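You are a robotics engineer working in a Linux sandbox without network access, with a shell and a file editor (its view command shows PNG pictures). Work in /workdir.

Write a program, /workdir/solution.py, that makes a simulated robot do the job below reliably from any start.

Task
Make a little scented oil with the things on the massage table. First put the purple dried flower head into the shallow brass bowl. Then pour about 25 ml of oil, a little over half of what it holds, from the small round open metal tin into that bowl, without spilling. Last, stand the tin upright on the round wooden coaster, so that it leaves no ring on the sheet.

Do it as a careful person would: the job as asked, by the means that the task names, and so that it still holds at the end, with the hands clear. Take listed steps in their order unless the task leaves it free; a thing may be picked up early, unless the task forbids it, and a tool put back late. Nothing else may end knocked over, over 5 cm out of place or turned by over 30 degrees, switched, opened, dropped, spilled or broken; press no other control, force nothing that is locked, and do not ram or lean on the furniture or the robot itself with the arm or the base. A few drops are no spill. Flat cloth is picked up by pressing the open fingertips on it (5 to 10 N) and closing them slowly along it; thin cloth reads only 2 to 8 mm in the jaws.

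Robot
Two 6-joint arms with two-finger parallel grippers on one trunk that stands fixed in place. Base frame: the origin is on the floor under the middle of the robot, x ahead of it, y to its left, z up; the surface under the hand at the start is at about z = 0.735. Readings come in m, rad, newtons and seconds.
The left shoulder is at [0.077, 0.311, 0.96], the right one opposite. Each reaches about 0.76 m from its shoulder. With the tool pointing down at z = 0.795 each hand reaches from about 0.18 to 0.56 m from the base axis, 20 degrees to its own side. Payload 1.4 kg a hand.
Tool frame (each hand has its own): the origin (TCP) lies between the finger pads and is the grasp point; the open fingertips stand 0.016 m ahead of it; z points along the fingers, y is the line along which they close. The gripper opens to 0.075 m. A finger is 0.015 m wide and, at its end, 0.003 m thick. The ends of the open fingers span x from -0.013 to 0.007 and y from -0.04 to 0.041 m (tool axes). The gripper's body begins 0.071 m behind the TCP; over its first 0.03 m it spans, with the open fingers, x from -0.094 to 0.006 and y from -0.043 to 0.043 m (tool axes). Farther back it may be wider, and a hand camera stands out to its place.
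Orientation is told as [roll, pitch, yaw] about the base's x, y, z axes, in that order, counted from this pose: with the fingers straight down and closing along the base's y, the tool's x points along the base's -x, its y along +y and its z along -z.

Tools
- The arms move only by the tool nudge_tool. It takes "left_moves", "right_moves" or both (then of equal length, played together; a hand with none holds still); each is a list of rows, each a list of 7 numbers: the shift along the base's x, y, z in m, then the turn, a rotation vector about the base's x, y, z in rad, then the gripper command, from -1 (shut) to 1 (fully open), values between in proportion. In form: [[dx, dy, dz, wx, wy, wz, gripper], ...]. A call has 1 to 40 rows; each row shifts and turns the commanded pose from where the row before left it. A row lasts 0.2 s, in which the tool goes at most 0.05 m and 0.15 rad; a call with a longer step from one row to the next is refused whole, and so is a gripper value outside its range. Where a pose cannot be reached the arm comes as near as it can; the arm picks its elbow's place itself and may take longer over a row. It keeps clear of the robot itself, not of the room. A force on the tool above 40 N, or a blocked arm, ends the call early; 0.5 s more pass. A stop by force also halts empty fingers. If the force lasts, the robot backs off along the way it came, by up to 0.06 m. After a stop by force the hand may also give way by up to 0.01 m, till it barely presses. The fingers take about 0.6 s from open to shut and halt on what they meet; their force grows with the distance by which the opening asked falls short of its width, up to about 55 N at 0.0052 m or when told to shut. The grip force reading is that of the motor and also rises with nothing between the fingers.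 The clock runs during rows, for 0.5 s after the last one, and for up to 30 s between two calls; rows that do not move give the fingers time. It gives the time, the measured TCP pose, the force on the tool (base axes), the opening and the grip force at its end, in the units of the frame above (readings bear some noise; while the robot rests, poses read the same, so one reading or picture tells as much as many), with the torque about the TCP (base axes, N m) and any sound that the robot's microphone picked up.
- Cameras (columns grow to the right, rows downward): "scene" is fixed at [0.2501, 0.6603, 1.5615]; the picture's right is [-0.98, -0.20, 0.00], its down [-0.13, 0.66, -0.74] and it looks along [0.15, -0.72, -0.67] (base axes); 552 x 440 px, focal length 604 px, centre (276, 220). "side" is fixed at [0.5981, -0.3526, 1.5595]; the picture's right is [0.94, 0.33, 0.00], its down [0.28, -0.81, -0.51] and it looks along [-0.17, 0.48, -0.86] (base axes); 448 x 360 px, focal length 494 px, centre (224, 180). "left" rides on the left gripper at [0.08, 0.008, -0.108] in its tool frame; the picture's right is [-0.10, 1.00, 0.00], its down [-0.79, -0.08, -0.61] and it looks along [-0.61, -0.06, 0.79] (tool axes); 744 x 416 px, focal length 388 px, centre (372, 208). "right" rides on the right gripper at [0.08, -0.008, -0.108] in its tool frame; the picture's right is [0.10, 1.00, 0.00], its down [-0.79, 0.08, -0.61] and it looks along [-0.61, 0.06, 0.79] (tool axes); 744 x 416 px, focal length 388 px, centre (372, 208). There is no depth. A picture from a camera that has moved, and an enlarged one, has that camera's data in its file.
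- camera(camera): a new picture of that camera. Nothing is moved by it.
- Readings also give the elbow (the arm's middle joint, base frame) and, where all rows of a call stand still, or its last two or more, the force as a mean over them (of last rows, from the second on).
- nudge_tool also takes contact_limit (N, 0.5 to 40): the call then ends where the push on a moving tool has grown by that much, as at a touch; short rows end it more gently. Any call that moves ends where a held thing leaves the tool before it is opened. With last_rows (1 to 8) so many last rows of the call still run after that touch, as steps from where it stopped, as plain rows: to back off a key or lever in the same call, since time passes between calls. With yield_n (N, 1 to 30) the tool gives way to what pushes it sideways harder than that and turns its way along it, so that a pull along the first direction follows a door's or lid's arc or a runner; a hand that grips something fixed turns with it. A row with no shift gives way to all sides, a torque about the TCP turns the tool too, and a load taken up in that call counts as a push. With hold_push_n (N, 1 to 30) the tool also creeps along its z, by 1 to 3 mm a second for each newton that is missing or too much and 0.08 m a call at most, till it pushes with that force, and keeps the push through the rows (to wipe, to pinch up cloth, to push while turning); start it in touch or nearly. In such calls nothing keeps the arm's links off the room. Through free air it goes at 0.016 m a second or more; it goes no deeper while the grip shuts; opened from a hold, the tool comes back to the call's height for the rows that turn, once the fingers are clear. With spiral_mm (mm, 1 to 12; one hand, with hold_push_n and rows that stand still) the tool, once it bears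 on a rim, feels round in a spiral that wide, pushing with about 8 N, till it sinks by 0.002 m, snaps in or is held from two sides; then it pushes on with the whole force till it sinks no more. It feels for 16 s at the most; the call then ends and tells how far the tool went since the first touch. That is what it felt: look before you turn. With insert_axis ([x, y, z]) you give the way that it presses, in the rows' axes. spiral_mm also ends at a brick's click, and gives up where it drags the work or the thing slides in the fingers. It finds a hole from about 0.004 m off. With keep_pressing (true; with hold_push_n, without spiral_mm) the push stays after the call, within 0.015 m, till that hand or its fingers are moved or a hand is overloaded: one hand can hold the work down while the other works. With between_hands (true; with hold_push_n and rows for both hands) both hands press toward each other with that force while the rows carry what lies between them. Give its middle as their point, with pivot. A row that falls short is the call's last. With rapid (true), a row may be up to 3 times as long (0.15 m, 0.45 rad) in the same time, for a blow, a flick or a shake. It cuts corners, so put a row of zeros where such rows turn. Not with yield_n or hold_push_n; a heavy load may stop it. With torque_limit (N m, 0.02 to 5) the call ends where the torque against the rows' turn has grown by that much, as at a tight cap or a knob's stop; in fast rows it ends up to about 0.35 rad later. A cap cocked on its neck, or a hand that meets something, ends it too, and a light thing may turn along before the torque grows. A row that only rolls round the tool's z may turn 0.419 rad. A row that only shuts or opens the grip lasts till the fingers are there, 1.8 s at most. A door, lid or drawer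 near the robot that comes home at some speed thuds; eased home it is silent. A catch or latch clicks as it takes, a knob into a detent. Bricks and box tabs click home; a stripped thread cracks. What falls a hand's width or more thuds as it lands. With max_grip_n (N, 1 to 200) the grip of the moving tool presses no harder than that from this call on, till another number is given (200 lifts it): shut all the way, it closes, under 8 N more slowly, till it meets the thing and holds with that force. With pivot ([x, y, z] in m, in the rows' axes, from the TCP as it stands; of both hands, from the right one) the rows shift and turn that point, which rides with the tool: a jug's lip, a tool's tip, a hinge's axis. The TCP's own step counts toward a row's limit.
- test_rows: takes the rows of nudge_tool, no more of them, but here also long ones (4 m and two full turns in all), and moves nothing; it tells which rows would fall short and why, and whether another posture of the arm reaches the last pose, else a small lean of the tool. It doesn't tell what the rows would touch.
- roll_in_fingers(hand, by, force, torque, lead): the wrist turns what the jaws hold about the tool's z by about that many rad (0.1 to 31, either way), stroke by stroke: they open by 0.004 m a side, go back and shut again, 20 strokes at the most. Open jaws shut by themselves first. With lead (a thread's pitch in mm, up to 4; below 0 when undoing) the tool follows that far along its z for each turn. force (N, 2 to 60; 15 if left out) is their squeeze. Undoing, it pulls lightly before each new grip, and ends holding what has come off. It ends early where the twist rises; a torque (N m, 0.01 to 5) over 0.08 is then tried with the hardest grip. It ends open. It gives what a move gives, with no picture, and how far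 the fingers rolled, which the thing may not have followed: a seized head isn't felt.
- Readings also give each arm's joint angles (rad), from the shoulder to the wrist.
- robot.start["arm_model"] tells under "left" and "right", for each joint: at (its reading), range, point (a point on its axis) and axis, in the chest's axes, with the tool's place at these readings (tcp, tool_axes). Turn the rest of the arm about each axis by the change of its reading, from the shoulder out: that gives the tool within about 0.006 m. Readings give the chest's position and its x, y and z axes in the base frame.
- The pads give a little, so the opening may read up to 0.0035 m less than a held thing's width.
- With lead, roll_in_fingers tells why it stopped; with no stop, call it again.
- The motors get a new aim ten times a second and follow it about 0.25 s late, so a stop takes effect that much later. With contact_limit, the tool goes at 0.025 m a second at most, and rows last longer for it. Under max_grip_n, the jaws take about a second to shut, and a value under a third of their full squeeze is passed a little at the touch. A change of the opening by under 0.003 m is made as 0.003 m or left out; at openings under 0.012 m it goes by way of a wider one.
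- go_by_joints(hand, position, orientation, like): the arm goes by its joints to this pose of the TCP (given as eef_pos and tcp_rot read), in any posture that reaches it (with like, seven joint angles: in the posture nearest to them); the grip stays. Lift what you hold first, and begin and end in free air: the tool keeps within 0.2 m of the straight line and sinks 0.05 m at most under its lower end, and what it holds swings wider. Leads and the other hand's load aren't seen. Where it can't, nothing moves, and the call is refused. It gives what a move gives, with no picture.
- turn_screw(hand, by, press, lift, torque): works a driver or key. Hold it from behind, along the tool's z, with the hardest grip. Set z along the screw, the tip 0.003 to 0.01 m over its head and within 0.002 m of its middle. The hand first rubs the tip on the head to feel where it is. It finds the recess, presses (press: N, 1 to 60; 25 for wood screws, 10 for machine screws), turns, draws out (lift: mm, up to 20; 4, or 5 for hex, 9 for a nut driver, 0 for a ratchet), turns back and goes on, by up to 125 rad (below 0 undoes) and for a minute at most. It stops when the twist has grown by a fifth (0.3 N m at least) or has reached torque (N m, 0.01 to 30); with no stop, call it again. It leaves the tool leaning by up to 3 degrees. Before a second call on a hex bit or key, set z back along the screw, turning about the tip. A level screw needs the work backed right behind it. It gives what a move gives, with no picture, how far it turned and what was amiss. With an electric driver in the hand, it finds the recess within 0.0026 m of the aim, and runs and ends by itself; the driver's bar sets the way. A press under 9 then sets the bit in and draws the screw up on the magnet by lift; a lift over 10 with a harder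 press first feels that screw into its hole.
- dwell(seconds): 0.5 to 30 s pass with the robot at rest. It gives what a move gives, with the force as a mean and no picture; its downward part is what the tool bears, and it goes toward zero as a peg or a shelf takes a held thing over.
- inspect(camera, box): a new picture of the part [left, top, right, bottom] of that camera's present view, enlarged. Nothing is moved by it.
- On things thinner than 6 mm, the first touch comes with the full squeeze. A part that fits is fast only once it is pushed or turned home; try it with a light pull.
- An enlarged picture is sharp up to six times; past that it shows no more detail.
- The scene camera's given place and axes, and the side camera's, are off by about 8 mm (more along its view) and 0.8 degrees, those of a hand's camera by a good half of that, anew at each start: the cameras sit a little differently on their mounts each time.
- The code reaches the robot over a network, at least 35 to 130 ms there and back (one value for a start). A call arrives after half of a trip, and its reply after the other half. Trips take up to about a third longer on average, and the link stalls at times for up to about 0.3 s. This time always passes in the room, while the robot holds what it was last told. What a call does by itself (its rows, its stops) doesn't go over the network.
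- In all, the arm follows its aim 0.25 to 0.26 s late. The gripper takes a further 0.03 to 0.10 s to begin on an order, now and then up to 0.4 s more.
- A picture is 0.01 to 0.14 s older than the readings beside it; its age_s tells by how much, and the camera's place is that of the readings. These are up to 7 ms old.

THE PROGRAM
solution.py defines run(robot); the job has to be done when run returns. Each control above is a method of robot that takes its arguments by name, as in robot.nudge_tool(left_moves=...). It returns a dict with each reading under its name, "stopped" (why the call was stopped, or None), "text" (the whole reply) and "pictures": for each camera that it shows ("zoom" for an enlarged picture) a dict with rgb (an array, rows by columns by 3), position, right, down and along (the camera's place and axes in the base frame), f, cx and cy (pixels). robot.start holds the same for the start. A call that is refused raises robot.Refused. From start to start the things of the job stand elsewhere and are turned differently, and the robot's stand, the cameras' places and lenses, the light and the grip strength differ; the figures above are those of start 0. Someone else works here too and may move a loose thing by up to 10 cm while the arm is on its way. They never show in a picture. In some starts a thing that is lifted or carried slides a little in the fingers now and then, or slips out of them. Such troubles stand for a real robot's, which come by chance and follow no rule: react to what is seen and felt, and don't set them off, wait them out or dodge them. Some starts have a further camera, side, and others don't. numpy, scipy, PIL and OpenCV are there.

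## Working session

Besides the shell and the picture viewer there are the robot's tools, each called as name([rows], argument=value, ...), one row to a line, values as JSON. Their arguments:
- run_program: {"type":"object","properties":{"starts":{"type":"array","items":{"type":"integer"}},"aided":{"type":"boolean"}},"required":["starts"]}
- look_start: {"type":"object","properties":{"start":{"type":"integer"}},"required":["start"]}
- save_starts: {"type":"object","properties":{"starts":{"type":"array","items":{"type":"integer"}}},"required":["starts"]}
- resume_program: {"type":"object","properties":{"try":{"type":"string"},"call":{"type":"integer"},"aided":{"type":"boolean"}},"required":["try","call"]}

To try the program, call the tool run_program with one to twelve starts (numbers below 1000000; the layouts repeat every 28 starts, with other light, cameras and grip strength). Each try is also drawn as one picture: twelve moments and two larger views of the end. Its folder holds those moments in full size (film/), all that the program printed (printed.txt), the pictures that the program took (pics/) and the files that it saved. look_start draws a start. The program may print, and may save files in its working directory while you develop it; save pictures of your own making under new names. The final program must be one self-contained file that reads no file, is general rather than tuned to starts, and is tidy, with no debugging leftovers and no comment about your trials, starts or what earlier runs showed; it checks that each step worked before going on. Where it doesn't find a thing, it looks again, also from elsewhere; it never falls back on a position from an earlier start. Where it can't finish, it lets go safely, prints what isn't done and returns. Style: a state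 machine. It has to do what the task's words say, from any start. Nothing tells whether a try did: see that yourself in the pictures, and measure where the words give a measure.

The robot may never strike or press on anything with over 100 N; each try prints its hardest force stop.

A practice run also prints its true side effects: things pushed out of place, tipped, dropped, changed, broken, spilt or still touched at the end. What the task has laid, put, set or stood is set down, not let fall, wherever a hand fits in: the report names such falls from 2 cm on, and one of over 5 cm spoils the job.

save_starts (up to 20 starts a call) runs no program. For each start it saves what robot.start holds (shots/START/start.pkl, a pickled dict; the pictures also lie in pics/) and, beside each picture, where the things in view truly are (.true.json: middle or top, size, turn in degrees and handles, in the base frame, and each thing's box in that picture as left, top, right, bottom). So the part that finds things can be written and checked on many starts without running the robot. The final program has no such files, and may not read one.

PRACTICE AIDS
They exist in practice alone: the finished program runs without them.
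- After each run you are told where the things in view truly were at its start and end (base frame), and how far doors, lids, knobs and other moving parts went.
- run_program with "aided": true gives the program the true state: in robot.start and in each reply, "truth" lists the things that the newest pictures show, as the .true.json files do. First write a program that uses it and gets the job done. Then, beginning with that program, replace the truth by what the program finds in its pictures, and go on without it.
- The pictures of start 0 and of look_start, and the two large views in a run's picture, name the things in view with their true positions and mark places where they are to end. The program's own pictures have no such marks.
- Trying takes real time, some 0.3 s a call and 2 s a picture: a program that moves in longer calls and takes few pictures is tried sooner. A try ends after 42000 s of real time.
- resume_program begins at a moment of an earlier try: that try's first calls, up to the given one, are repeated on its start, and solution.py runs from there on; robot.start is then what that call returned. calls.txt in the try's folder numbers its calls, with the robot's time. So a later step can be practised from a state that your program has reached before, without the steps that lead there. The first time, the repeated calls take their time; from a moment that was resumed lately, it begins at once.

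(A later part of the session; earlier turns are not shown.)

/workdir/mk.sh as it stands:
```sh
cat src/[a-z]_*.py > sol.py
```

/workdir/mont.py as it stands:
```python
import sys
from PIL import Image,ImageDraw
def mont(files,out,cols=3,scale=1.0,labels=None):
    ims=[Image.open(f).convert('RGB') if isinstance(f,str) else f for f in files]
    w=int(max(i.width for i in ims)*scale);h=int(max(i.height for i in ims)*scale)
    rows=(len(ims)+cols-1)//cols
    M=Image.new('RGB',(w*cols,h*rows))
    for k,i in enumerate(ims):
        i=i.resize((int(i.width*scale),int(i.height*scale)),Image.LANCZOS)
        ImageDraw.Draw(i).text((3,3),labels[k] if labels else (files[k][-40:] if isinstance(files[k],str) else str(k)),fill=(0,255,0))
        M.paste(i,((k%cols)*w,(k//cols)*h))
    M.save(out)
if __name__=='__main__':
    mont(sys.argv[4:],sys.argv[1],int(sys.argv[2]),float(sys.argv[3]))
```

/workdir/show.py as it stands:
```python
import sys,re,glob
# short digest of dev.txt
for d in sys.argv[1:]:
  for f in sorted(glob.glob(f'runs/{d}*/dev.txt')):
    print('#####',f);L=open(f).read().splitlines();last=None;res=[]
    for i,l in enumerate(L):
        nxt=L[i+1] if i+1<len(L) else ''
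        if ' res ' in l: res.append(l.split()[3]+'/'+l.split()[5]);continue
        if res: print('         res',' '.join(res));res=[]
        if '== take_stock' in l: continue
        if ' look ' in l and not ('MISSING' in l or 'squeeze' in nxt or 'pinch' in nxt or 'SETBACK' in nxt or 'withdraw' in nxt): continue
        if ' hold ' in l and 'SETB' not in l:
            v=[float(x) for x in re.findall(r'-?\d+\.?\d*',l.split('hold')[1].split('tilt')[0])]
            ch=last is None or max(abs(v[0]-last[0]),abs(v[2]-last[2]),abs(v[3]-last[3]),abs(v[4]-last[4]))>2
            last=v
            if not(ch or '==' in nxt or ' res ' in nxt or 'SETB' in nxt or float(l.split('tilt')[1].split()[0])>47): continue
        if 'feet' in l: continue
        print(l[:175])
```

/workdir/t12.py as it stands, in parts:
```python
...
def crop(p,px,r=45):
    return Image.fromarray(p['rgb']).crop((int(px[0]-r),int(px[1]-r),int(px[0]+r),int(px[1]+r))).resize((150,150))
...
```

run_program(starts=[44,126,128,62,63,64,65,66,67,68,71,73], aided=true)

```text
start 44: the program ran to its end; ended at 359 s after 230 calls; force stops 0; side effects: none; picture: runs/069_start44/film.png
truly, at the start (base frame, m): dried flower head middle [0.265, 0.088, 0.745], turned -80.0 degrees; singing bowl middle [0.372, -0.01, 0.761], turned -66.0 degrees; empty balm tin middle [0.276, -0.283, 0.748], turned -16.0 degrees; wooden coaster middle [0.379, -0.256, 0.744], turned 99.0 degrees; howlite stone middle [0.344, 0.15, 0.746], turned 0.0 degrees
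truly, at the end (base frame, m): dried flower head middle [0.374, -0.009, 0.749], turned -108.0 degrees; singing bowl middle [0.372, -0.01, 0.761], turned -66.0 degrees; empty balm tin middle [0.382, -0.255, 0.766], turned -74.0 degrees; wooden coaster middle [0.379, -0.256, 0.744], turned 99.0 degrees; neck pillow middle [0.31, 0.76, 0.841]; knee bolster middle [0.5, 0.7, 0.85]; howlite stone middle [0.344, 0.15, 0.746], turned 0.0 degrees
Done (about 24 ml poured)

start 126: the program ran to its end; ended at 333 s after 230 calls; force stops 0; side effects: none; picture: runs/069_start126/film.png
truly, at the start (base frame, m): dried flower head middle [0.458, 0.162, 0.745], turned 35.0 degrees; singing bowl middle [0.368, -0.163, 0.761], turned -168.0 degrees; empty balm tin middle [0.397, -0.398, 0.748], turned -170.0 degrees; wooden coaster middle [0.663, -0.289, 0.744], turned 2.0 degrees; howlite stone middle [0.49, 0.093, 0.746], turned 0.0 degrees
truly, at the end (base frame, m): dried flower head middle [0.369, -0.166, 0.749], turned 25.0 degrees; singing bowl middle [0.368, -0.163, 0.761], turned -168.0 degrees; empty balm tin middle [0.661, -0.289, 0.766], turned -152.0 degrees; wooden coaster middle [0.663, -0.289, 0.744], turned 2.0 degrees; neck pillow middle [0.26, 0.86, 0.841]; knee bolster middle [0.45, 0.8, 0.85]; cradle clamp lever middle [0.382, -0.7, 0.653], turned to 0.0 degrees (shut 0.0, open 80.0)
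truly, parts that move: cradle clamp lever turns from 0 (shut) to 80 (open) degrees: 0 at the start, 0 to 0 on the way, 0 at the end; face cradle turns from -15 (shut) to 20 (open) degrees: 0 at the start, 0 to 0 on the way, 0 at the end
Done (about 24 ml poured)

start 128: the program ran to its end; ended at 332 s after 223 calls; force stops 0; side effects: none; picture: runs/069_start128/film.png
truly, at the start (base frame, m): dried flower head middle [0.265, 0.088, 0.745], turned -80.0 degrees; singing bowl middle [0.372, -0.01, 0.761], turned -66.0 degrees; empty balm tin middle [0.276, -0.283, 0.748], turned -16.0 degrees; wooden coaster middle [0.379, -0.256, 0.744], turned 99.0 degrees; howlite stone middle [0.344, 0.15, 0.746], turned 0.0 degrees
truly, at the end (base frame, m): dried flower head middle [0.331, -0.054, 0.749], turned -101.0 degrees; singing bowl middle [0.326, -0.055, 0.761], turned -65.0 degrees; empty balm tin middle [0.381, -0.256, 0.766], turned -75.0 degrees; wooden coaster middle [0.379, -0.256, 0.744], turned 99.0 degrees; howlite stone middle [0.344, 0.15, 0.746], turned 0.0 degrees
Done (about 23 ml poured)

start 62: the program ran to its end; ended at 343 s after 245 calls; force stops 0; side effects: none; picture: runs/069_start62/film.png
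truly, at the start (base frame, m): dried flower head middle [0.622, 0.15, 0.745], turned -24.0 degrees; singing bowl middle [0.525, 0.082, 0.761], turned 73.0 degrees; empty balm tin middle [0.426, -0.016, 0.748], turned -9.0 degrees; wooden coaster middle [0.489, -0.149, 0.744], turned 75.0 degrees
truly, at the end (base frame, m): dried flower head middle [0.526, 0.083, 0.749], turned 15.0 degrees; singing bowl middle [0.525, 0.082, 0.761], turned 73.0 degrees; empty balm tin middle [0.488, -0.151, 0.766], turned -46.0 degrees; wooden coaster middle [0.489, -0.149, 0.744], turned 75.0 degrees; face cushion middle [0.149, -0.714, 0.723]; face cradle middle [0.158, -0.705, 0.677], turned to 0.0 degrees (shut -15.0, open 20.0)
truly, parts that move: face cradle turns from -15 (shut) to 20 (open) degrees: 0 at the start, 0 to 0 on the way, 0 at the end
Done (about 24 ml poured)

start 63: the program ran to its end; ended at 331 s after 237 calls; force stops 0; side effects: none; picture: runs/069_start63/film.png
truly, at the start (base frame, m): dried flower head middle [0.496, -0.009, 0.745], turned -41.0 degrees; singing bowl middle [0.368, -0.132, 0.761], turned -141.0 degrees; empty balm tin middle [0.507, -0.441, 0.748], turned -128.0 degrees; wooden coaster middle [0.567, -0.236, 0.744], turned 72.0 degrees; knee bolster middle [0.5, 0.7, 0.85]; neck pillow middle [0.31, 0.76, 0.841]; howlite stone middle [0.54, 0.091, 0.746], turned 0.0 degrees
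truly, at the end (base frame, m): dried flower head middle [0.427, -0.073, 0.75], turned -60.0 degrees; singing bowl middle [0.419, -0.08, 0.761], turned -142.0 degrees; empty balm tin middle [0.566, -0.237, 0.766], turned -102.0 degrees; wooden coaster middle [0.567, -0.236, 0.744], turned 72.0 degrees; neck pillow middle [0.31, 0.76, 0.841]; knee bolster middle [0.5, 0.7, 0.85]
truly, parts that move: arm sling turns from -14 (shut) to 14 (open) degrees: 0 at the start, 0 to 0 on the way, 0 at the end
Done (about 24 ml poured)

start 64: the program ran to its end; ended at 342 s after 233 calls; force stops 0; side effects: none; picture: runs/069_start64/film.png
truly, at the start (base frame, m): dried flower head middle [0.263, 0.173, 0.745], turned -64.0 degrees; singing bowl middle [0.429, -0.128, 0.761], turned -161.0 degrees; empty balm tin middle [0.271, -0.237, 0.748], turned 28.0 degrees; wooden coaster middle [0.583, -0.163, 0.744], turned 111.0 degrees; howlite stone middle [0.379, 0.15, 0.746], turned 0.0 degrees
truly, at the end (base frame, m): dried flower head middle [0.392, -0.197, 0.749], turned -133.0 degrees; singing bowl middle [0.393, -0.194, 0.761], turned -158.0 degrees; empty balm tin middle [0.586, -0.163, 0.766], turned -37.0 degrees; wooden coaster middle [0.583, -0.163, 0.744], turned 111.0 degrees; neck pillow middle [0.31, 0.76, 0.841]; howlite stone middle [0.379, 0.15, 0.746], turned 0.0 degrees
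put_flower: the bowl is not where it was
Done (about 24 ml poured)

start 65: the program ran to its end; ended at 332 s after 223 calls; force stops 0; side effects: none; picture: runs/069_start65/film.png
truly, at the start (base frame, m): dried flower head middle [0.394, 0.147, 0.745], turned 150.0 degrees; singing bowl middle [0.39, -0.13, 0.761], turned -52.0 degrees; empty balm tin middle [0.467, -0.39, 0.748], turned 13.0 degrees; wooden coaster middle [0.721, -0.312, 0.744], turned -134.0 degrees; howlite stone middle [0.54, 0.083, 0.746], turned 0.0 degrees
truly, at the end (base frame, m): dried flower head middle [0.394, -0.144, 0.751], turned 108.0 degrees; singing bowl middle [0.39, -0.13, 0.761], turned -52.0 degrees; empty balm tin middle [0.722, -0.312, 0.766], turned 25.0 degrees; wooden coaster middle [0.721, -0.312, 0.744], turned -134.0 degrees; neck pillow middle [0.31, 0.81, 0.841]; knee bolster middle [0.5, 0.75, 0.85]
truly, parts that move: cradle clamp lever turns from 0 (shut) to 80 (open) degrees: 0 at the start, 0 to 0 on the way, 0 at the end
Done (about 24 ml poured)

start 66: the program ran to its end; ended at 339 s after 209 calls; force stops 0; side effects: none; picture: runs/069_start66/film.png
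truly, at the start (base frame, m): dried flower head middle [0.303, 0.274, 0.745], turned -115.0 degrees; singing bowl middle [0.412, -0.022, 0.761], turned -3.0 degrees; empty balm tin middle [0.255, -0.186, 0.748], turned 179.0 degrees; wooden coaster middle [0.578, -0.178, 0.744], turned 117.0 degrees; howlite stone middle [0.469, 0.2, 0.746], turned 0.0 degrees
truly, at the end (base frame, m): dried flower head middle [0.415, -0.029, 0.749], turned -154.0 degrees; singing bowl middle [0.412, -0.022, 0.761], turned -3.0 degrees; empty balm tin middle [0.578, -0.178, 0.766], turned 93.0 degrees; wooden coaster middle [0.578, -0.178, 0.744], turned 117.0 degrees; neck pillow middle [0.31, 0.81, 0.841]; howlite stone middle [0.469, 0.2, 0.746], turned 0.0 degrees
Done (about 24 ml poured)

start 67: the program ran to its end; ended at 306 s after 195 calls; force stops 0; side effects: none; picture: runs/069_start67/film.png
truly, at the start (base frame, m): dried flower head middle [0.296, 0.093, 0.745], turned 135.0 degrees; singing bowl middle [0.323, -0.093, 0.761], turned 89.0 degrees; empty balm tin middle [0.243, -0.27, 0.748], turned 38.0 degrees; wooden coaster middle [0.537, -0.095, 0.744], turned -59.0 degrees; howlite stone middle [0.368, 0.15, 0.746], turned 0.0 degrees
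truly, at the end (base frame, m): dried flower head middle [0.323, -0.092, 0.749], turned 120.0 degrees; singing bowl middle [0.323, -0.093, 0.761], turned 89.0 degrees; empty balm tin middle [0.539, -0.096, 0.766], turned 105.0 degrees; wooden coaster middle [0.537, -0.095, 0.744], turned -59.0 degrees; neck pillow middle [0.26, 0.76, 0.841]; howlite stone middle [0.368, 0.15, 0.746], turned 0.0 degrees
Done (about 24 ml poured)

start 68: the program ran to its end; ended at 332 s after 231 calls; force stops 0; side effects: none; picture: runs/069_start68/film.png
truly, at the start (base frame, m): dried flower head middle [0.332, 0.306, 0.745], turned -114.0 degrees; singing bowl middle [0.388, 0.124, 0.761], turned 129.0 degrees; empty balm tin middle [0.484, -0.073, 0.748], turned 9.0 degrees; wooden coaster middle [0.64, -0.079, 0.744], turned -82.0 degrees; howlite stone middle [0.54, 0.346, 0.746], turned 0.0 degrees
truly, at the end (base frame, m): dried flower head middle [0.392, 0.119, 0.749], turned -145.0 degrees; singing bowl middle [0.388, 0.124, 0.761], turned 129.0 degrees; empty balm tin middle [0.64, -0.079, 0.766], turned 2.0 degrees; wooden coaster middle [0.64, -0.079, 0.744], turned -82.0 degrees; neck pillow middle [0.31, 0.81, 0.841]; howlite stone middle [0.54, 0.346, 0.746], turned 0.0 degrees; knee bolster middle [0.5, 0.75, 0.85]
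Done (about 24 ml poured)

start 71: the program ran to its end; ended at 425 s after 298 calls; force stops 0; side effects: none; picture: runs/069_start71/film.png
truly, at the start (base frame, m): dried flower head middle [0.449, 0.418, 0.745], turned 17.0 degrees; singing bowl middle [0.392, 0.129, 0.761], turned -179.0 degrees; empty balm tin middle [0.429, -0.122, 0.748], turned 126.0 degrees; wooden coaster middle [0.602, 0.124, 0.744], turned -137.0 degrees; neck pillow middle [0.26, 0.86, 0.841]; knee bolster middle [0.45, 0.8, 0.85]; howlite stone middle [0.49, 0.331, 0.746], turned 0.0 degrees
truly, at the end (base frame, m): dried flower head middle [0.401, 0.124, 0.749], turned -24.0 degrees; singing bowl middle [0.392, 0.129, 0.761], turned -179.0 degrees; empty balm tin middle [0.604, 0.122, 0.766], turned 162.0 degrees; wooden coaster middle [0.602, 0.124, 0.744], turned -137.0 degrees; howlite stone middle [0.49, 0.331, 0.746], turned 0.0 degrees; neck pillow middle [0.26, 0.86, 0.841]; knee bolster middle [0.45, 0.8, 0.85]; cradle clamp lever middle [0.382, -0.7, 0.653], turned to 0.0 degrees (shut 0.0, open 80.0)
truly, parts that move: ribbon fringe turns from 0 (shut) to 70 (open) degrees: -0 at the start, -0 to -0 on the way, -0 at the end; ribbon fringe turns from 0 (shut) to 70 (open) degrees: -0 at the start, -0 to -0 on the way, -0 at the end; cradle clamp lever turns from 0 (shut) to 80 (open) degrees: 0 at the start, 0 to 0 on the way, 0 at the end
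pour: the left arm stopped: stopped in row 14 (left hand): the held thing left the tool; the commanded pose is now the measured one
Done (about 24 ml poured)

start 73: the program ran to its end; ended at 309 s after 208 calls; force stops 0; side effects: none; picture: runs/069_start73/film.png
truly, at the start (base frame, m): dried flower head middle [0.444, -0.021, 0.745], turned -20.0 degrees; singing bowl middle [0.561, -0.256, 0.761], turned -87.0 degrees; empty balm tin middle [0.482, -0.423, 0.748], turned 1.0 degrees; wooden coaster middle [0.708, -0.198, 0.744], turned -161.0 degrees
truly, at the end (base frame, m): dried flower head middle [0.585, -0.264, 0.749], turned -98.0 degrees; singing bowl middle [0.561, -0.256, 0.761], turned -87.0 degrees; empty balm tin middle [0.71, -0.198, 0.766], turned -7.0 degrees; wooden coaster middle [0.708, -0.198, 0.744], turned -161.0 degrees; neck pillow middle [0.36, 0.81, 0.841]; knee bolster middle [0.55, 0.75, 0.85]
truly, parts that move: face cradle turns from -15 (shut) to 20 (open) degrees: 0 at the start, 0 to 0 on the way, 0 at the end
Done (about 24 ml poured)
```

```bash
cd /workdir && python3 show.py 069_start71 069_start128 | grep -v 'pinch' | cut -c1-160; grep -h ' ml [0-9][0-9]\.' runs/069*/dev.txt; grep 'MISSING' runs/069*/dev.txt | cut -c1-200; grep -A40 '== pour' runs/069_start128/dev.txt | grep 'hold\|T\[' | cut -c1-160; tail -8 runs/069_start128/dev.txt | cut -c1-150
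```

```text
##### runs/069_start71/dev.txt
  2     1 == pick_flower
 43    62 look left t[-1.3 -0.4] b[-1.5 -2.4] c[-1.3 -1.7] F[-4.  -1.9] z0.3 [441. 415. 753.]  
 60    82    ODD {'stopped in row 1 (left hand)': 'the held thing left the tool; the commanded pose is now the measured one'} stopped in row 1 (left hand): the 
 71    97 == put_flower
 79   108 look left T[-1.7 -1.1] B[-1.5 -2. ] C[-1.2 -1.5] z0.7 [389. 130. 837.] [31.3] 
 86   116 look left T[-1.6 -1.3] B[-1.4 -2. ] C[-1.  -1.7] z0.7 [387. 128. 810.] [31.3] 
 93   125 look left t[-1.4 -1.6] B[-1.2 -2.1] C[-0.9 -1.7] z1.0 [388. 128. 772.]  
102   137 == check_flower
105   139 == pick_tin
147   198 look left T[-1.2 -2.2] b[-1.1 -2.3] c[-1.  -1.6] z1.2 [ 425. -120.  756.] [30.8] 
149   202    squeeze 6 0.0584 8.7
150   203    squeeze 20 0.0584 16.2
153   208    hold [-6.9 -0.4 -4.1] [27.3  0.1] tilt 0.8 ml 11 [30.8] ov 23 (1, array([-1.1, -2.5,  2.5])) 0.0584 16.2
153   208 == pour
153   208    way [1.  0.5 0.3]
154   212    ODD {'stopped in row 14 (left hand)': 'the held thing left the tool; the commanded pose is now the measured one'} stopped in row 14 (left hand): th
154   212 SETBACK pour the left arm stopped: stopped in row 14 (left hand): the held thing left the tool; the commanded pose is now the measured one
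158   216 == pick_tin
207   277 look left T[-0.9 -1.7] b[-1.  -2.1] c[-0.9 -1.9] z1.3 [415. -63. 757.] [30.8] 
209   281    squeeze 6 0.0584 8.3
210   282    squeeze 20 0.0584 16.1
213   287    hold [-7.7 -0.  -2.8] [24.6  0.3] tilt 0.3 ml 21 [30.8] ov 21 (1, array([-2.8, -2.3,  1.4])) 0.0584 16.4
213   287 == pour
213   287    way [ 0.9 -0.9  0. ]
234   318    hold [-6.6 -0.3 -0.8] [21.6  0.6] tilt 19.9 ml 21 [30.8] ov 18 (20, array([-2.3, -1.9,  1. ])) 0.0567 16.6
237   324    hold [-7.5 -0.3  3.2] [26.   0.4] tilt 36.1 ml 21 [30.8] ov 14 (36, array([-2.2, -0.9,  1.5])) 0.0567 16.4
243   332    hold [-7.2 -0.2  2.9] [26.3  0.4] tilt 49.3 ml 21 [30.8] ov 15 (49, array([-2.4, -0.9,  2.3])) 0.0567 16.4
250   353    hold [-7.5 -0.2  3. ] [25.7  0.3] tilt 0.3 ml 1 [6.6] ov 14 (1, array([-1. , -1.8,  0.9])) 0.0567 16.4
251   355 == stand_tin
256   365    hold [-6.9 -0.2  5.9] [28.5  0.3] tilt 2.7 ml 2 [1.8] ov 11 (3, array([-1.5, -3.8,  1.7])) 0.0567 16.2
275   383    hold [-6.9 -0.3  5.9] [28.5  0.3] tilt 0.3 ml 2 [1.8] ov 12 (0, array([-1.1, -1.6,  0.8])) 0.0567 16.4
         res 790.9/0.9 789.4/0.9 788.9/1.4 788.9/1.2 788.1/1.1 786.5/1.6 782.7/0.4 781.9/0.6 782.3/1.6 781.9/3.1
287   396    down [593.4 122.6 781.8] [592.2 124.5 781.9] [-1.8, 1.0, 0.2]
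290   402 == check_tin
293   407    DETOUR [513.8 175.2 841.4]
297   417 look left T[-0.8 -2. ] b[-1.2 -2.3] c[-1.2 -2.7] z1.3 [533.  84. 843.] [6.3] 
297   417 == withdraw
298   424 ml 30.801889685383173 6.568050006441979 52.4853423965281 0.19881735014163976
##### runs/069_start128/dev.txt
  4     2 == pick_flower
 23    42 look right t[0.7 1.3] b[-0.2  2.1] c[0.3 2.1] F[-1.2  3.7] z-1.6 [263.  89. 754.]  
 35    56    ODD {'stopped in row 1 (right hand)': 'the held thing left the tool; the commanded pose is now the measured one'} stopped in row 1 (right hand): th
 46    71 == put_flower
 53    80 look right t[2.  0.5] B[1.3 1.1] c[1.7 1.4] z-1.8 [322. -54. 835.]  
 58    86 look right t[2.  0.3] B[1.2 1. ] c[1.7 1.3] z-1.8 [325. -56. 807.]  
 67    96 look right t[1.9 0.4] B[1.2 1. ] c[1.6 1.3] z-1.8 [325. -56. 769.]  
 77   109 == check_flower
 79   110 == pick_tin
 90   140    DETOUR [ 365.  -235.1  865.8]
 94   151    DETOUR [ 364.5 -300.1  893.4]
125   185 look right T[1.7 1.3] b[1.3 1.6] c[1.6 1.8] z-1.4 [ 277. -284.  753.] [31.] 
127   189    squeeze 6 0.0594 6.0
128   190    squeeze 20 0.0591 15.8
131   195    hold [-2.7  0.3 -5.7] [13.4  0. ] tilt 0.2 ml 15 [31.3] ov 22 (0, array([ 1.5,  0.6, -1.9])) 0.0591 15.6
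131   195 == pour
131   195    way [0.9 0.  3.1]
171   246    hold [-2.4  0.3 -5.9] [13.5  0.2] tilt 49.1 ml 18 [26.5] ov 23 (49, array([-0.3,  0.7, -2.8])) 0.0591 15.4
181   269    hold [-2.5  0.3 -5.8] [13.4  0.3] tilt 0.6 ml 1 [6.1] ov 22 (1, array([ 0.4,  0.6, -1.6])) 0.0591 15.4
182   272 == stand_tin
204   294    hold [-2.4  0.3 -6. ] [13.5  0.2] tilt 0.1 ml 4 [6.3] ov 23 (0, array([ 0.3,  2. , -1.4])) 0.0591 15.7
         res 775.9/2.2 774.5/1.6 771.8/1.4 771.2/2.2 771.2/2.1 771.2/3.7
212   303    down [ 380.5 -255.2  771.2] [ 379.6 -254.7  771.2] [0.4, 0.5, 0.7]
215   309 == check_tin
222   327 look right T[1.2 0.9] b[0.9 1.9] c[1.5 1.8] z-1.2 [ 371. -237.  891.] [7.7] 
222   327 == withdraw
223   332 ml 30.801889685383173 7.360745696874638 52.4853423965281 2.462206607898355
230   333 ml 30.801889685383173 6.501416119918482 52.4853423965281 0.0
223   332 ml 30.801889685383173 7.360745696874638 52.4853423965281 2.462206607898355
230   358 ml 30.801889685383173 7.134261213893881 52.4853423965281 1.8358568486539464
245   343 ml 31.028374168363936 6.728194572120938 51.81198094259327 0.0
237   331 ml 30.801889685383173 6.501416119918482 52.4853423965281 0.0
233   342 ml 30.801889685383173 6.501416119918482 52.4853423965281 0.0
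223   332 ml 30.575405202402415 6.274946286026052 53.17652888976644 0.0
209   339 ml 30.801889685383173 6.501416119918482 52.4853423965281 0.0
195   306 ml 30.801889685383173 6.501416119918482 52.4853423965281 0.0
231   332 ml 30.801889685383173 6.794534489422737 52.4853423965281 0.8657908227127029
298   424 ml 30.801889685383173 6.568050006441979 52.4853423965281 0.19881735014163976
208   309 ml 30.688647443892794 6.388364647473403 52.82827067642074 0.0
135   202    hold [-2.5  0.3 -5.9] [13.5  0.2] tilt 0.3 ml 16 [31.3] ov 22 (1, array([ 0.8,  2. , -1.8])) 0.0591 15.9
145   212    hold [-2.5  0.3 -5.9] [13.6  0.2] tilt 0.3 ml 17 [26.3] ov 23 (0, array([-0. ,  1.5, -2.2])) 0.0591 15.6
156   222    hold [-2.5  0.3 -5.9] [13.5  0.2] tilt 0.2 ml 18 [26.5] ov 22 (1, array([ 0.4,  2. , -1.7])) 0.0591 15.6
159   228    hold [-2.5  0.3 -5.9] [13.5  0.2] tilt 13.9 ml 18 [26.5] ov 22 (14, array([ 0.7,  1.7, -1.5])) 0.0591 15.9
162   232    hold [-2.5  0.2 -5.9] [13.6  0.2] tilt 22.4 ml 18 [26.5] ov 22 (22, array([ 0.5,  0.6, -2. ])) 0.0591 16.0
165   237    hold [-2.6  0.3 -5.7] [13.5  0.2] tilt 31.6 ml 18 [26.5] ov 22 (32, array([-0. ,  0.4, -2.7])) 0.0591 15.8
168   242    hold [-2.7  0.3 -5.6] [13.5  0.1] tilt 40.5 ml 18 [26.5] ov 22 (41, array([ 0.3,  1. , -3. ])) 0.0591 15.7
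171   246    hold [-2.4  0.3 -5.9] [13.5  0.2] tilt 49.1 ml 18 [26.5] ov 23 (49, array([-0.3,  0.7, -2.8])) 0.0591 15.4
181   269    hold [-2.5  0.3 -5.8] [13.4  0.3] tilt 0.6 ml 1 [6.1] ov 22 (1, array([ 0.4,  0.6, -1.6])) 0.0591 15.4
186   278    hold [-2.4  0.3 -5.9] [13.4  0.2] tilt 0.6 ml 2 [6.1] ov 23 (1, array([ 0.3,  1.4, -2.1])) 0.0591 16.3
194   286    hold [-2.3  0.3 -6. ] [13.5  0.2] tilt 0.5 ml 3 [6.1] ov 23 (1, array([ 0.8,  1.8, -2.1])) 0.0591 15.6
204   294    hold [-2.4  0.3 -6. ] [13.5  0.2] tilt 0.1 ml 4 [6.3] ov 23 (0, array([ 0.3,  2. , -1.4])) 0.0591 15.7
218   315 look right T[1.1 0.9] B[0.8 2. ] c[1.4 1.9] z-1.4 [ 376. -272.  836.] [7.] 
222   327 look right T[1.2 0.9] b[0.9 1.9] c[1.5 1.8] z-1.2 [ 371. -237.  891.] [7.7] 
213   305 == take_stock
215   309 == check_tin
218   315 look right T[1.1 0.9] B[0.8 2. ] c[1.4 1.9] z-1.4 [ 376. -272.  836.] [7.] 
222   327 look right T[1.2 0.9] b[0.9 1.9] c[1.5 1.8] z-1.2 [ 371. -237.  891.] [7.7] 
222   327 == withdraw
223   332 left feet [ 0.2 -3.2  2.7 -1.3 -2.3 -0.7] off [-4.3 -1.4 -8.6 -0.5 26.8 -6.8] mount [-3.9 -2.5 -7.6  1.8 -0.4 -0.5]
223   332 right feet [ -0.5   3.1  -0.6  -1.9 -17.2   1.2] off [  7.5   6.    5.7 -18.8  22.  -17.4] mount [-1.4 -1.2 -2.3 -8.7 -1.7  5.5]
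223   332 ml 30.801889685383173 7.360745696874638 52.4853423965281 2.462206607898355
```

View /workdir/runs/069_start71/film.png

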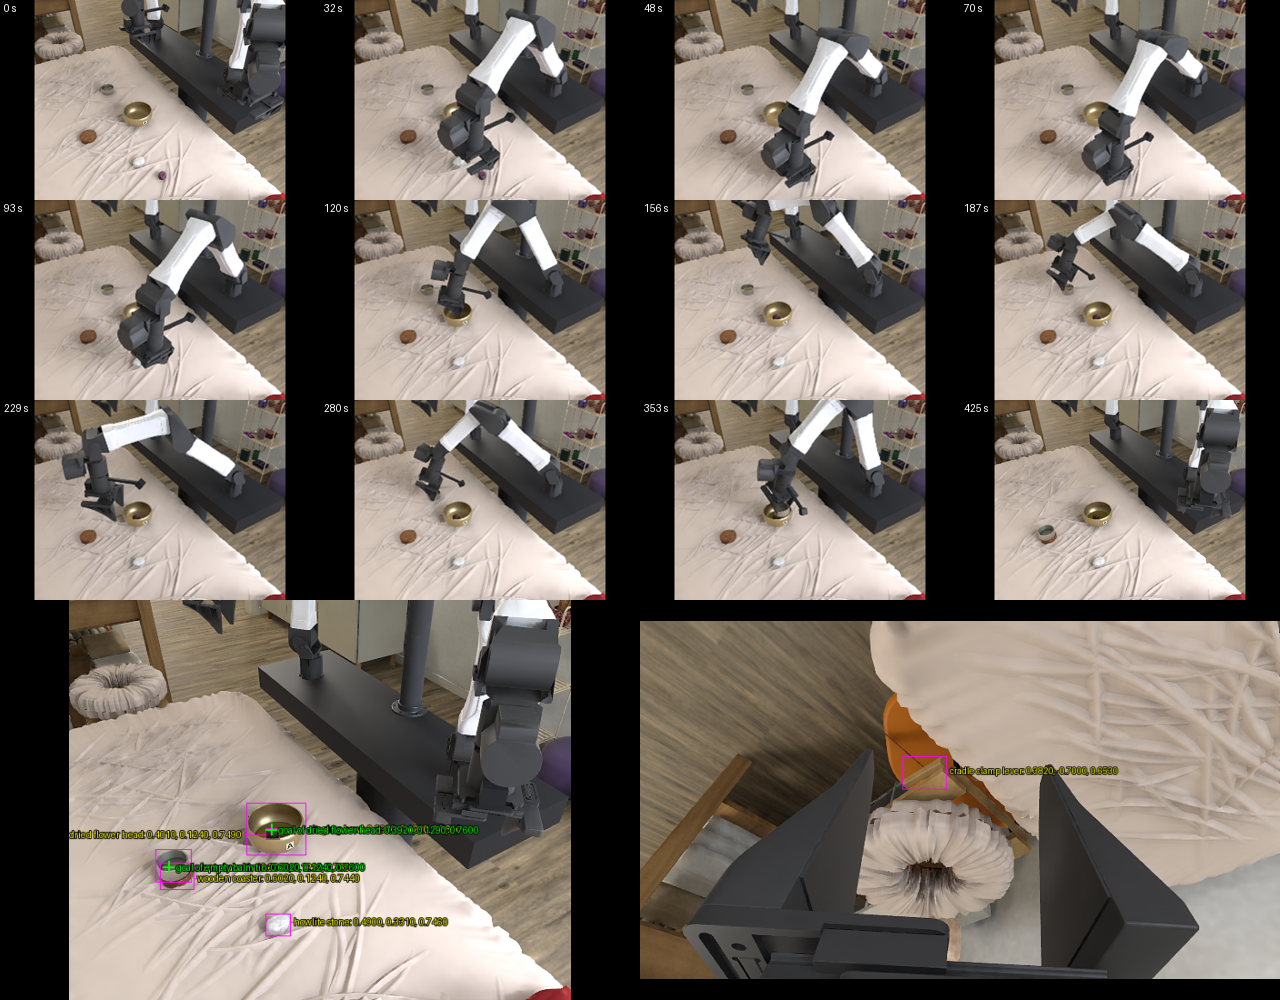

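```bash
cd /workdir && sh mk.sh && cp sol.py solution.py && cp -r src src_final && python3 -c "import solution" && wc -l solution.py && grep -n -i 'truth\|open(\|pickle\|debug\|trial\|TODO' solution.py; grep -n 'print(' solution.py; awk 'length>100' solution.py | wc -l; md5sum solution.py
```

```text
1678 solution.py
1350:                print(setbacks[-1])
1362:        print("Not done: " + ", ".join(undone) if undone else "Done",
0
3da5d985fc8751fcb06c0bc0ab014a09  solution.py
```

run_program(starts=[18,19,20,21,22,23,24,25,26,27])

```text
start 18: the program ran to its end; ended at 346 s after 244 calls; force stops 0; side effects: none; picture: runs/070_start18/film.png
truly, at the start (base frame, m): dried flower head middle [0.255, 0.149, 0.745], turned -130.0 degrees; singing bowl middle [0.377, -0.162, 0.761], turned 7.0 degrees; empty balm tin middle [0.349, -0.319, 0.748], turned -168.0 degrees; wooden coaster middle [0.633, -0.276, 0.744], turned 5.0 degrees; howlite stone middle [0.49, 0.088, 0.746], turned 0.0 degrees
truly, at the end (base frame, m): dried flower head middle [0.378, -0.158, 0.749], turned 161.0 degrees; singing bowl middle [0.377, -0.162, 0.761], turned 7.0 degrees; empty balm tin middle [0.635, -0.277, 0.766], turned 162.0 degrees; wooden coaster middle [0.633, -0.276, 0.744], turned 5.0 degrees; neck pillow middle [0.26, 0.86, 0.841]; knee bolster middle [0.45, 0.8, 0.85]; cradle clamp lever middle [0.382, -0.7, 0.653], turned to 0.0 degrees (shut 0.0, open 80.0)
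truly, parts that move: face cradle turns from -15 (shut) to 20 (open) degrees: 0 at the start, 0 to 0 on the way, 0 at the end; cradle clamp lever turns from 0 (shut) to 80 (open) degrees: 0 at the start, 0 to 0 on the way, 0 at the end
Done (about 24 ml poured)

start 19: the program ran to its end; ended at 327 s after 244 calls; force stops 0; side effects: none; picture: runs/070_start19/film.png
truly, at the start (base frame, m): dried flower head middle [0.335, 0.307, 0.745], turned -78.0 degrees; singing bowl middle [0.418, 0.013, 0.761], turned 95.0 degrees; empty balm tin middle [0.342, -0.108, 0.748], turned -150.0 degrees; wooden coaster middle [0.569, -0.034, 0.744], turned -146.0 degrees; howlite stone middle [0.49, 0.273, 0.746], turned 0.0 degrees
truly, at the end (base frame, m): dried flower head middle [0.421, 0.008, 0.749], turned -119.0 degrees; singing bowl middle [0.418, 0.013, 0.761], turned 95.0 degrees; empty balm tin middle [0.568, -0.034, 0.766], turned -165.0 degrees; wooden coaster middle [0.569, -0.034, 0.744], turned -146.0 degrees; neck pillow middle [0.26, 0.81, 0.841]; knee bolster middle [0.45, 0.75, 0.85]; howlite stone middle [0.49, 0.273, 0.746], turned 0.0 degrees; cradle clamp lever middle [0.382, -0.75, 0.653], turned to 0.0 degrees (shut 0.0, open 80.0)
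truly, parts that move: cradle clamp lever turns from 0 (shut) to 80 (open) degrees: 0 at the start, 0 to 0 on the way, 0 at the end
Done (about 24 ml poured)

start 20: the program ran to its end; ended at 320 s after 234 calls; force stops 0; side effects: none; picture: runs/070_start20/film.png
truly, at the start (base frame, m): dried flower head middle [0.361, 0.284, 0.745], turned 166.0 degrees; singing bowl middle [0.451, -0.018, 0.761], turned 2.0 degrees; empty balm tin middle [0.494, -0.257, 0.748], turned -90.0 degrees; wooden coaster middle [0.57, -0.11, 0.744], turned 118.0 degrees; howlite stone middle [0.541, 0.25, 0.746], turned 0.0 degrees
truly, at the end (base frame, m): dried flower head middle [0.454, -0.022, 0.749], turned 125.0 degrees; singing bowl middle [0.451, -0.018, 0.761], turned 2.0 degrees; empty balm tin middle [0.569, -0.11, 0.766], turned -89.0 degrees; wooden coaster middle [0.57, -0.11, 0.744], turned 118.0 degrees
truly, parts that move: cradle clamp lever turns from 0 (shut) to 80 (open) degrees: 0 at the start, 0 to 0 on the way, 0 at the end
Done (about 24 ml poured)

start 21: the program ran to its end; ended at 309 s after 208 calls; force stops 0; side effects: none; picture: runs/070_start21/film.png
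truly, at the start (base frame, m): dried flower head middle [0.465, -0.016, 0.745], turned 124.0 degrees; singing bowl middle [0.361, -0.228, 0.761], turned 78.0 degrees; empty balm tin middle [0.513, -0.468, 0.748], turned 54.0 degrees; wooden coaster middle [0.621, -0.153, 0.744], turned 155.0 degrees
truly, at the end (base frame, m): dried flower head middle [0.363, -0.229, 0.749], turned 92.0 degrees; singing bowl middle [0.361, -0.228, 0.761], turned 78.0 degrees; empty balm tin middle [0.621, -0.153, 0.766], turned 88.0 degrees; wooden coaster middle [0.621, -0.153, 0.744], turned 155.0 degrees; neck pillow middle [0.31, 0.81, 0.841]; knee bolster middle [0.5, 0.75, 0.85]
truly, parts that move: face cradle turns from -15 (shut) to 20 (open) degrees: 0 at the start, 0 to 0 on the way, 0 at the end; arm sling turns from -14 (shut) to 14 (open) degrees: 0 at the start, 0 to 0 on the way, 0 at the end
Done (about 24 ml poured)

start 22: the program ran to its end; ended at 356 s after 256 calls; force stops 0; side effects: none; picture: runs/070_start22/film.png
truly, at the start (base frame, m): dried flower head middle [0.297, 0.127, 0.745], turned 79.0 degrees; singing bowl middle [0.601, -0.104, 0.761], turned 58.0 degrees; empty balm tin middle [0.339, -0.366, 0.748], turned 113.0 degrees; wooden coaster middle [0.732, -0.22, 0.744], turned -1.0 degrees; howlite stone middle [0.54, 0.079, 0.746], turned 0.0 degrees
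truly, at the end (base frame, m): dried flower head middle [0.521, -0.063, 0.749], turned 41.0 degrees; singing bowl middle [0.526, -0.061, 0.761], turned 56.0 degrees; empty balm tin middle [0.732, -0.218, 0.766], turned 178.0 degrees; wooden coaster middle [0.732, -0.22, 0.744], turned -1.0 degrees; neck pillow middle [0.31, 0.81, 0.841]; knee bolster middle [0.5, 0.75, 0.85]
put_flower: the bowl is not where it was
Done (about 24 ml poured)

start 23: the program ran to its end; ended at 385 s after 266 calls; force stops 0; side effects: none; picture: runs/070_start23/film.png
truly, at the start (base frame, m): dried flower head middle [0.454, 0.344, 0.745], turned -26.0 degrees; singing bowl middle [0.383, 0.012, 0.761], turned -122.0 degrees; empty balm tin middle [0.372, -0.261, 0.748], turned 149.0 degrees; wooden coaster middle [0.601, -0.114, 0.744], turned 132.0 degrees; howlite stone middle [0.54, 0.27, 0.746], turned 0.0 degrees
truly, at the end (base frame, m): dried flower head middle [0.439, -0.071, 0.749], turned -78.0 degrees; singing bowl middle [0.435, -0.064, 0.761], turned -121.0 degrees; empty balm tin middle [0.604, -0.113, 0.766], turned 162.0 degrees; wooden coaster middle [0.601, -0.114, 0.744], turned 132.0 degrees; neck pillow middle [0.31, 0.81, 0.841]; knee bolster middle [0.5, 0.75, 0.85]; howlite stone middle [0.54, 0.27, 0.746], turned 0.0 degrees
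put_flower: the bowl is not where it was
Done (about 24 ml poured)

start 24: the program ran to its end; ended at 354 s after 259 calls; force stops 0; side effects: none; picture: runs/070_start24/film.png
truly, at the start (base frame, m): dried flower head middle [0.424, 0.218, 0.745], turned -143.0 degrees; singing bowl middle [0.557, 0.049, 0.761], turned -78.0 degrees; empty balm tin middle [0.458, -0.249, 0.748], turned -48.0 degrees; wooden coaster middle [0.693, -0.064, 0.744], turned -3.0 degrees; knee bolster middle [0.45, 0.8, 0.85]; neck pillow middle [0.26, 0.86, 0.841]
truly, at the end (base frame, m): dried flower head middle [0.559, 0.045, 0.749], turned -160.0 degrees; singing bowl middle [0.557, 0.049, 0.761], turned -78.0 degrees; empty balm tin middle [0.697, -0.063, 0.766], turned -27.0 degrees; wooden coaster middle [0.693, -0.064, 0.744], turned -3.0 degrees; neck pillow middle [0.26, 0.86, 0.841]; knee bolster middle [0.45, 0.8, 0.85]; cradle clamp lever middle [0.382, -0.7, 0.653], turned to 0.0 degrees (shut 0.0, open 80.0)
truly, parts that move: face cradle turns from -15 (shut) to 20 (open) degrees: 0 at the start, 0 to 0 on the way, 0 at the end; cradle clamp lever turns from 0 (shut) to 80 (open) degrees: 0 at the start, 0 to 0 on the way, 0 at the end
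Done (about 24 ml poured)

start 25: the program ran to its end; ended at 330 s after 249 calls; force stops 0; side effects: none; picture: runs/070_start25/film.png
truly, at the start (base frame, m): dried flower head middle [0.427, 0.055, 0.745], turned -3.0 degrees; singing bowl middle [0.372, -0.167, 0.761], turned 87.0 degrees; empty balm tin middle [0.478, -0.405, 0.748], turned 65.0 degrees; wooden coaster middle [0.693, -0.26, 0.744], turned 150.0 degrees; knee bolster middle [0.45, 0.75, 0.85]; howlite stone middle [0.49, 0.052, 0.746], turned 0.0 degrees
truly, at the end (base frame, m): dried flower head middle [0.38, -0.173, 0.75], turned -1.0 degrees; singing bowl middle [0.372, -0.167, 0.761], turned 87.0 degrees; empty balm tin middle [0.694, -0.261, 0.766], turned 82.0 degrees; wooden coaster middle [0.693, -0.26, 0.744], turned 150.0 degrees; neck pillow middle [0.26, 0.81, 0.841]; knee bolster middle [0.45, 0.75, 0.85]; cradle clamp lever middle [0.382, -0.75, 0.653], turned to 0.0 degrees (shut 0.0, open 80.0)
truly, parts that move: cradle clamp lever turns from 0 (shut) to 80 (open) degrees: 0 at the start, 0 to 0 on the way, 0 at the end; face cradle turns from -15 (shut) to 20 (open) degrees: 0 at the start, 0 to 0 on the way, 0 at the end
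check_tin: the tin does not show where it was expected
Done (about 24 ml poured)

start 26: the program ran to its end; ended at 353 s after 229 calls; force stops 0; side effects: none; picture: runs/070_start26/film.png
truly, at the start (base frame, m): dried flower head middle [0.253, 0.134, 0.745], turned 107.0 degrees; singing bowl middle [0.407, 0.077, 0.761], turned 90.0 degrees; empty balm tin middle [0.314, -0.321, 0.748], turned 59.0 degrees; wooden coaster middle [0.293, -0.059, 0.744], turned -58.0 degrees; howlite stone middle [0.369, 0.2, 0.746], turned 0.0 degrees
truly, at the end (base frame, m): dried flower head middle [0.412, 0.074, 0.749], turned 138.0 degrees; singing bowl middle [0.407, 0.077, 0.761], turned 90.0 degrees; empty balm tin middle [0.294, -0.057, 0.766], turned 171.0 degrees; wooden coaster middle [0.293, -0.059, 0.744], turned -58.0 degrees; neck pillow middle [0.31, 0.81, 0.841]; howlite stone middle [0.369, 0.2, 0.746], turned 0.0 degrees; knee bolster middle [0.5, 0.75, 0.85]
pour: the bowl is no longer in reach with this grip
Done (about 24 ml poured)

start 27: the program ran to its end; ended at 306 s after 208 calls; force stops 0; side effects: none; picture: runs/070_start27/film.png
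truly, at the start (base frame, m): dried flower head middle [0.464, -0.08, 0.745], turned 0.0 degrees; singing bowl middle [0.321, -0.109, 0.761], turned -63.0 degrees; empty balm tin middle [0.31, -0.282, 0.748], turned 35.0 degrees; wooden coaster middle [0.575, -0.427, 0.744], turned 46.0 degrees; howlite stone middle [0.49, 0.03, 0.746], turned 0.0 degrees
truly, at the end (base frame, m): dried flower head middle [0.278, -0.153, 0.75], turned 33.0 degrees; singing bowl middle [0.273, -0.169, 0.761], turned -64.0 degrees; empty balm tin middle [0.575, -0.429, 0.766], turned 69.0 degrees; wooden coaster middle [0.575, -0.427, 0.744], turned 46.0 degrees; neck pillow middle [0.26, 0.81, 0.841]; knee bolster middle [0.45, 0.75, 0.85]; cradle clamp lever middle [0.382, -0.75, 0.653], turned to 0.0 degrees (shut 0.0, open 80.0)
truly, parts that move: face cradle turns from -15 (shut) to 20 (open) degrees: 0 at the start, 0 to 0 on the way, 0 at the end; cradle clamp lever turns from 0 (shut) to 80 (open) degrees: 0 at the start, 0 to 0 on the way, 0 at the end
Done (about 24 ml poured)
```

```bash
cd /workdir && md5sum solution.py runs/070_start18/solution.py; for s in 18 19 20 21 22 23 24 25 26 27; do echo $s $(ls runs/070_start$s | tr '\n' ' ') $(ls runs/070_start$s/pics 2>/dev/null | wc -l) $(ls runs/070_start$s/film 2>/dev/null | wc -l); done; ls runs/070_start18/film
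python3 - <<'E'
from PIL import Image
from mont import mont
S=range(18,28)
mont([Image.open(f'runs/070_start{s}/film.png').convert('RGB').crop((60,600,580,1000)) for s in S],'m1.png',4,0.9,[f'start {s}' for s in S])
E
```

```text
3da5d985fc8751fcb06c0bc0ab014a09  solution.py
3da5d985fc8751fcb06c0bc0ab014a09  runs/070_start18/solution.py
18 calls.txt film film.png pics printed.txt solution.py 166 12
19 calls.txt film film.png pics printed.txt solution.py 178 12
20 calls.txt film film.png pics printed.txt solution.py 168 12
21 calls.txt film film.png pics printed.txt solution.py 164 12
22 calls.txt film film.png pics printed.txt solution.py 168 12
23 calls.txt film film.png pics printed.txt solution.py 186 12
24 calls.txt film film.png pics printed.txt solution.py 160 12
25 calls.txt film film.png pics printed.txt solution.py 176 12
26 calls.txt film film.png pics printed.txt solution.py 172 12
27 calls.txt film film.png pics printed.txt solution.py 166 12
00_0s.png
01_26s.png
02_46s.png
03_62s.png
04_90s.png
05_108s.png
06_139s.png
07_181s.png
08_213s.png
09_242s.png
10_292s.png
11_346s.png
```

View /workdir/m1.png

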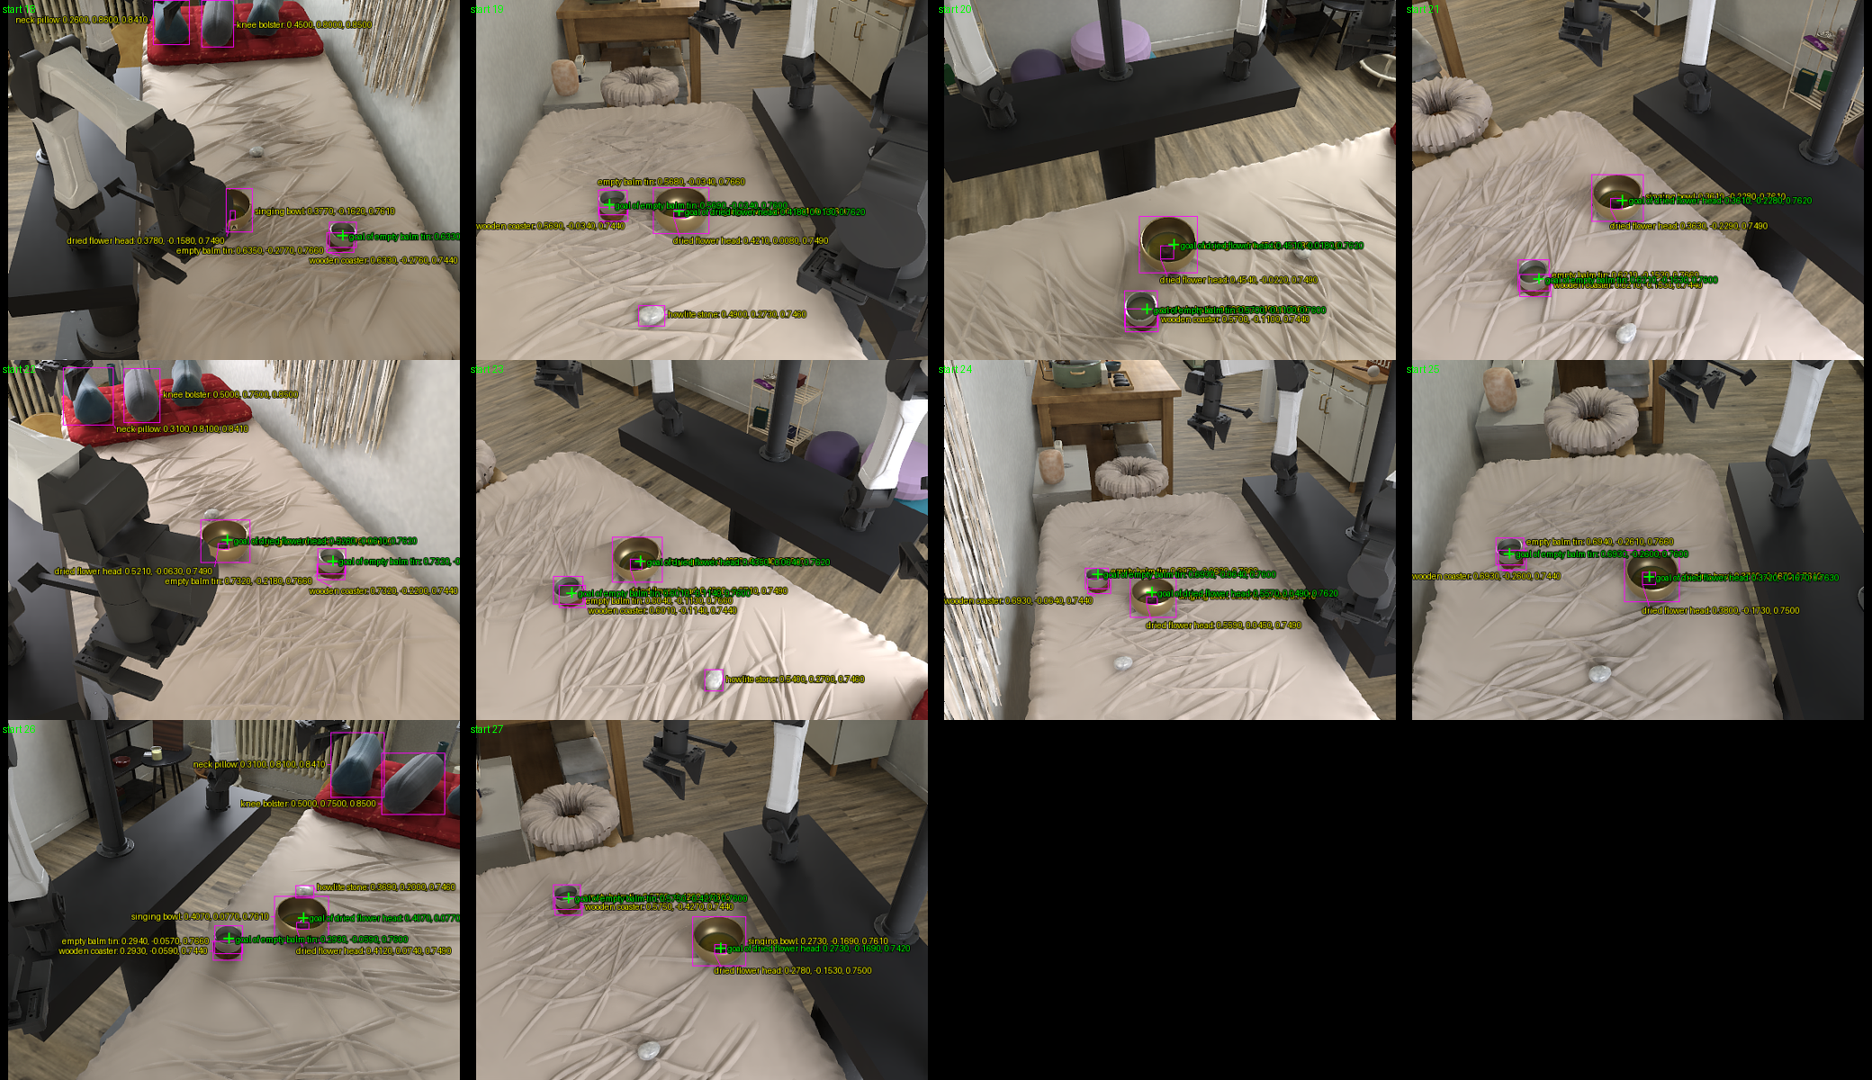

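```bash
cd /workdir && cat $(ls runs/070_start18/pics/*zoom*.json | head -1); echo; ls runs/070_start18/pics | grep png | tail -8; tail -12 runs/070_start18/calls.txt; grep -c . runs/070_start18/calls.txt
```

```text
{"position": [0.2279, -0.2545, 1.1063], "right": [-0.0942, 0.9955, 0.007], "down": [0.7869, 0.0702, 0.6132], "along": [0.6098, 0.0633, -0.79], "f": 1440.5, "cx": 669.1, "cy": 698.3, "age_s": 0.018}
246_right.png
247_zoom.png
254_right.png
255_zoom.png
274_right.png
275_zoom.png
277_right.png
278_zoom.png
233 318.6 s nudge_tool
234 320.8 s nudge_tool
235 322.7 s nudge_tool
236 325.5 s nudge_tool
237 326.5 s nudge_tool
238 331.1 s nudge_tool
239 331.2 s camera
240 331.3 s inspect
241 339.3 s nudge_tool
242 339.4 s camera
243 339.4 s inspect
244 345.5 s nudge_tool
244
```

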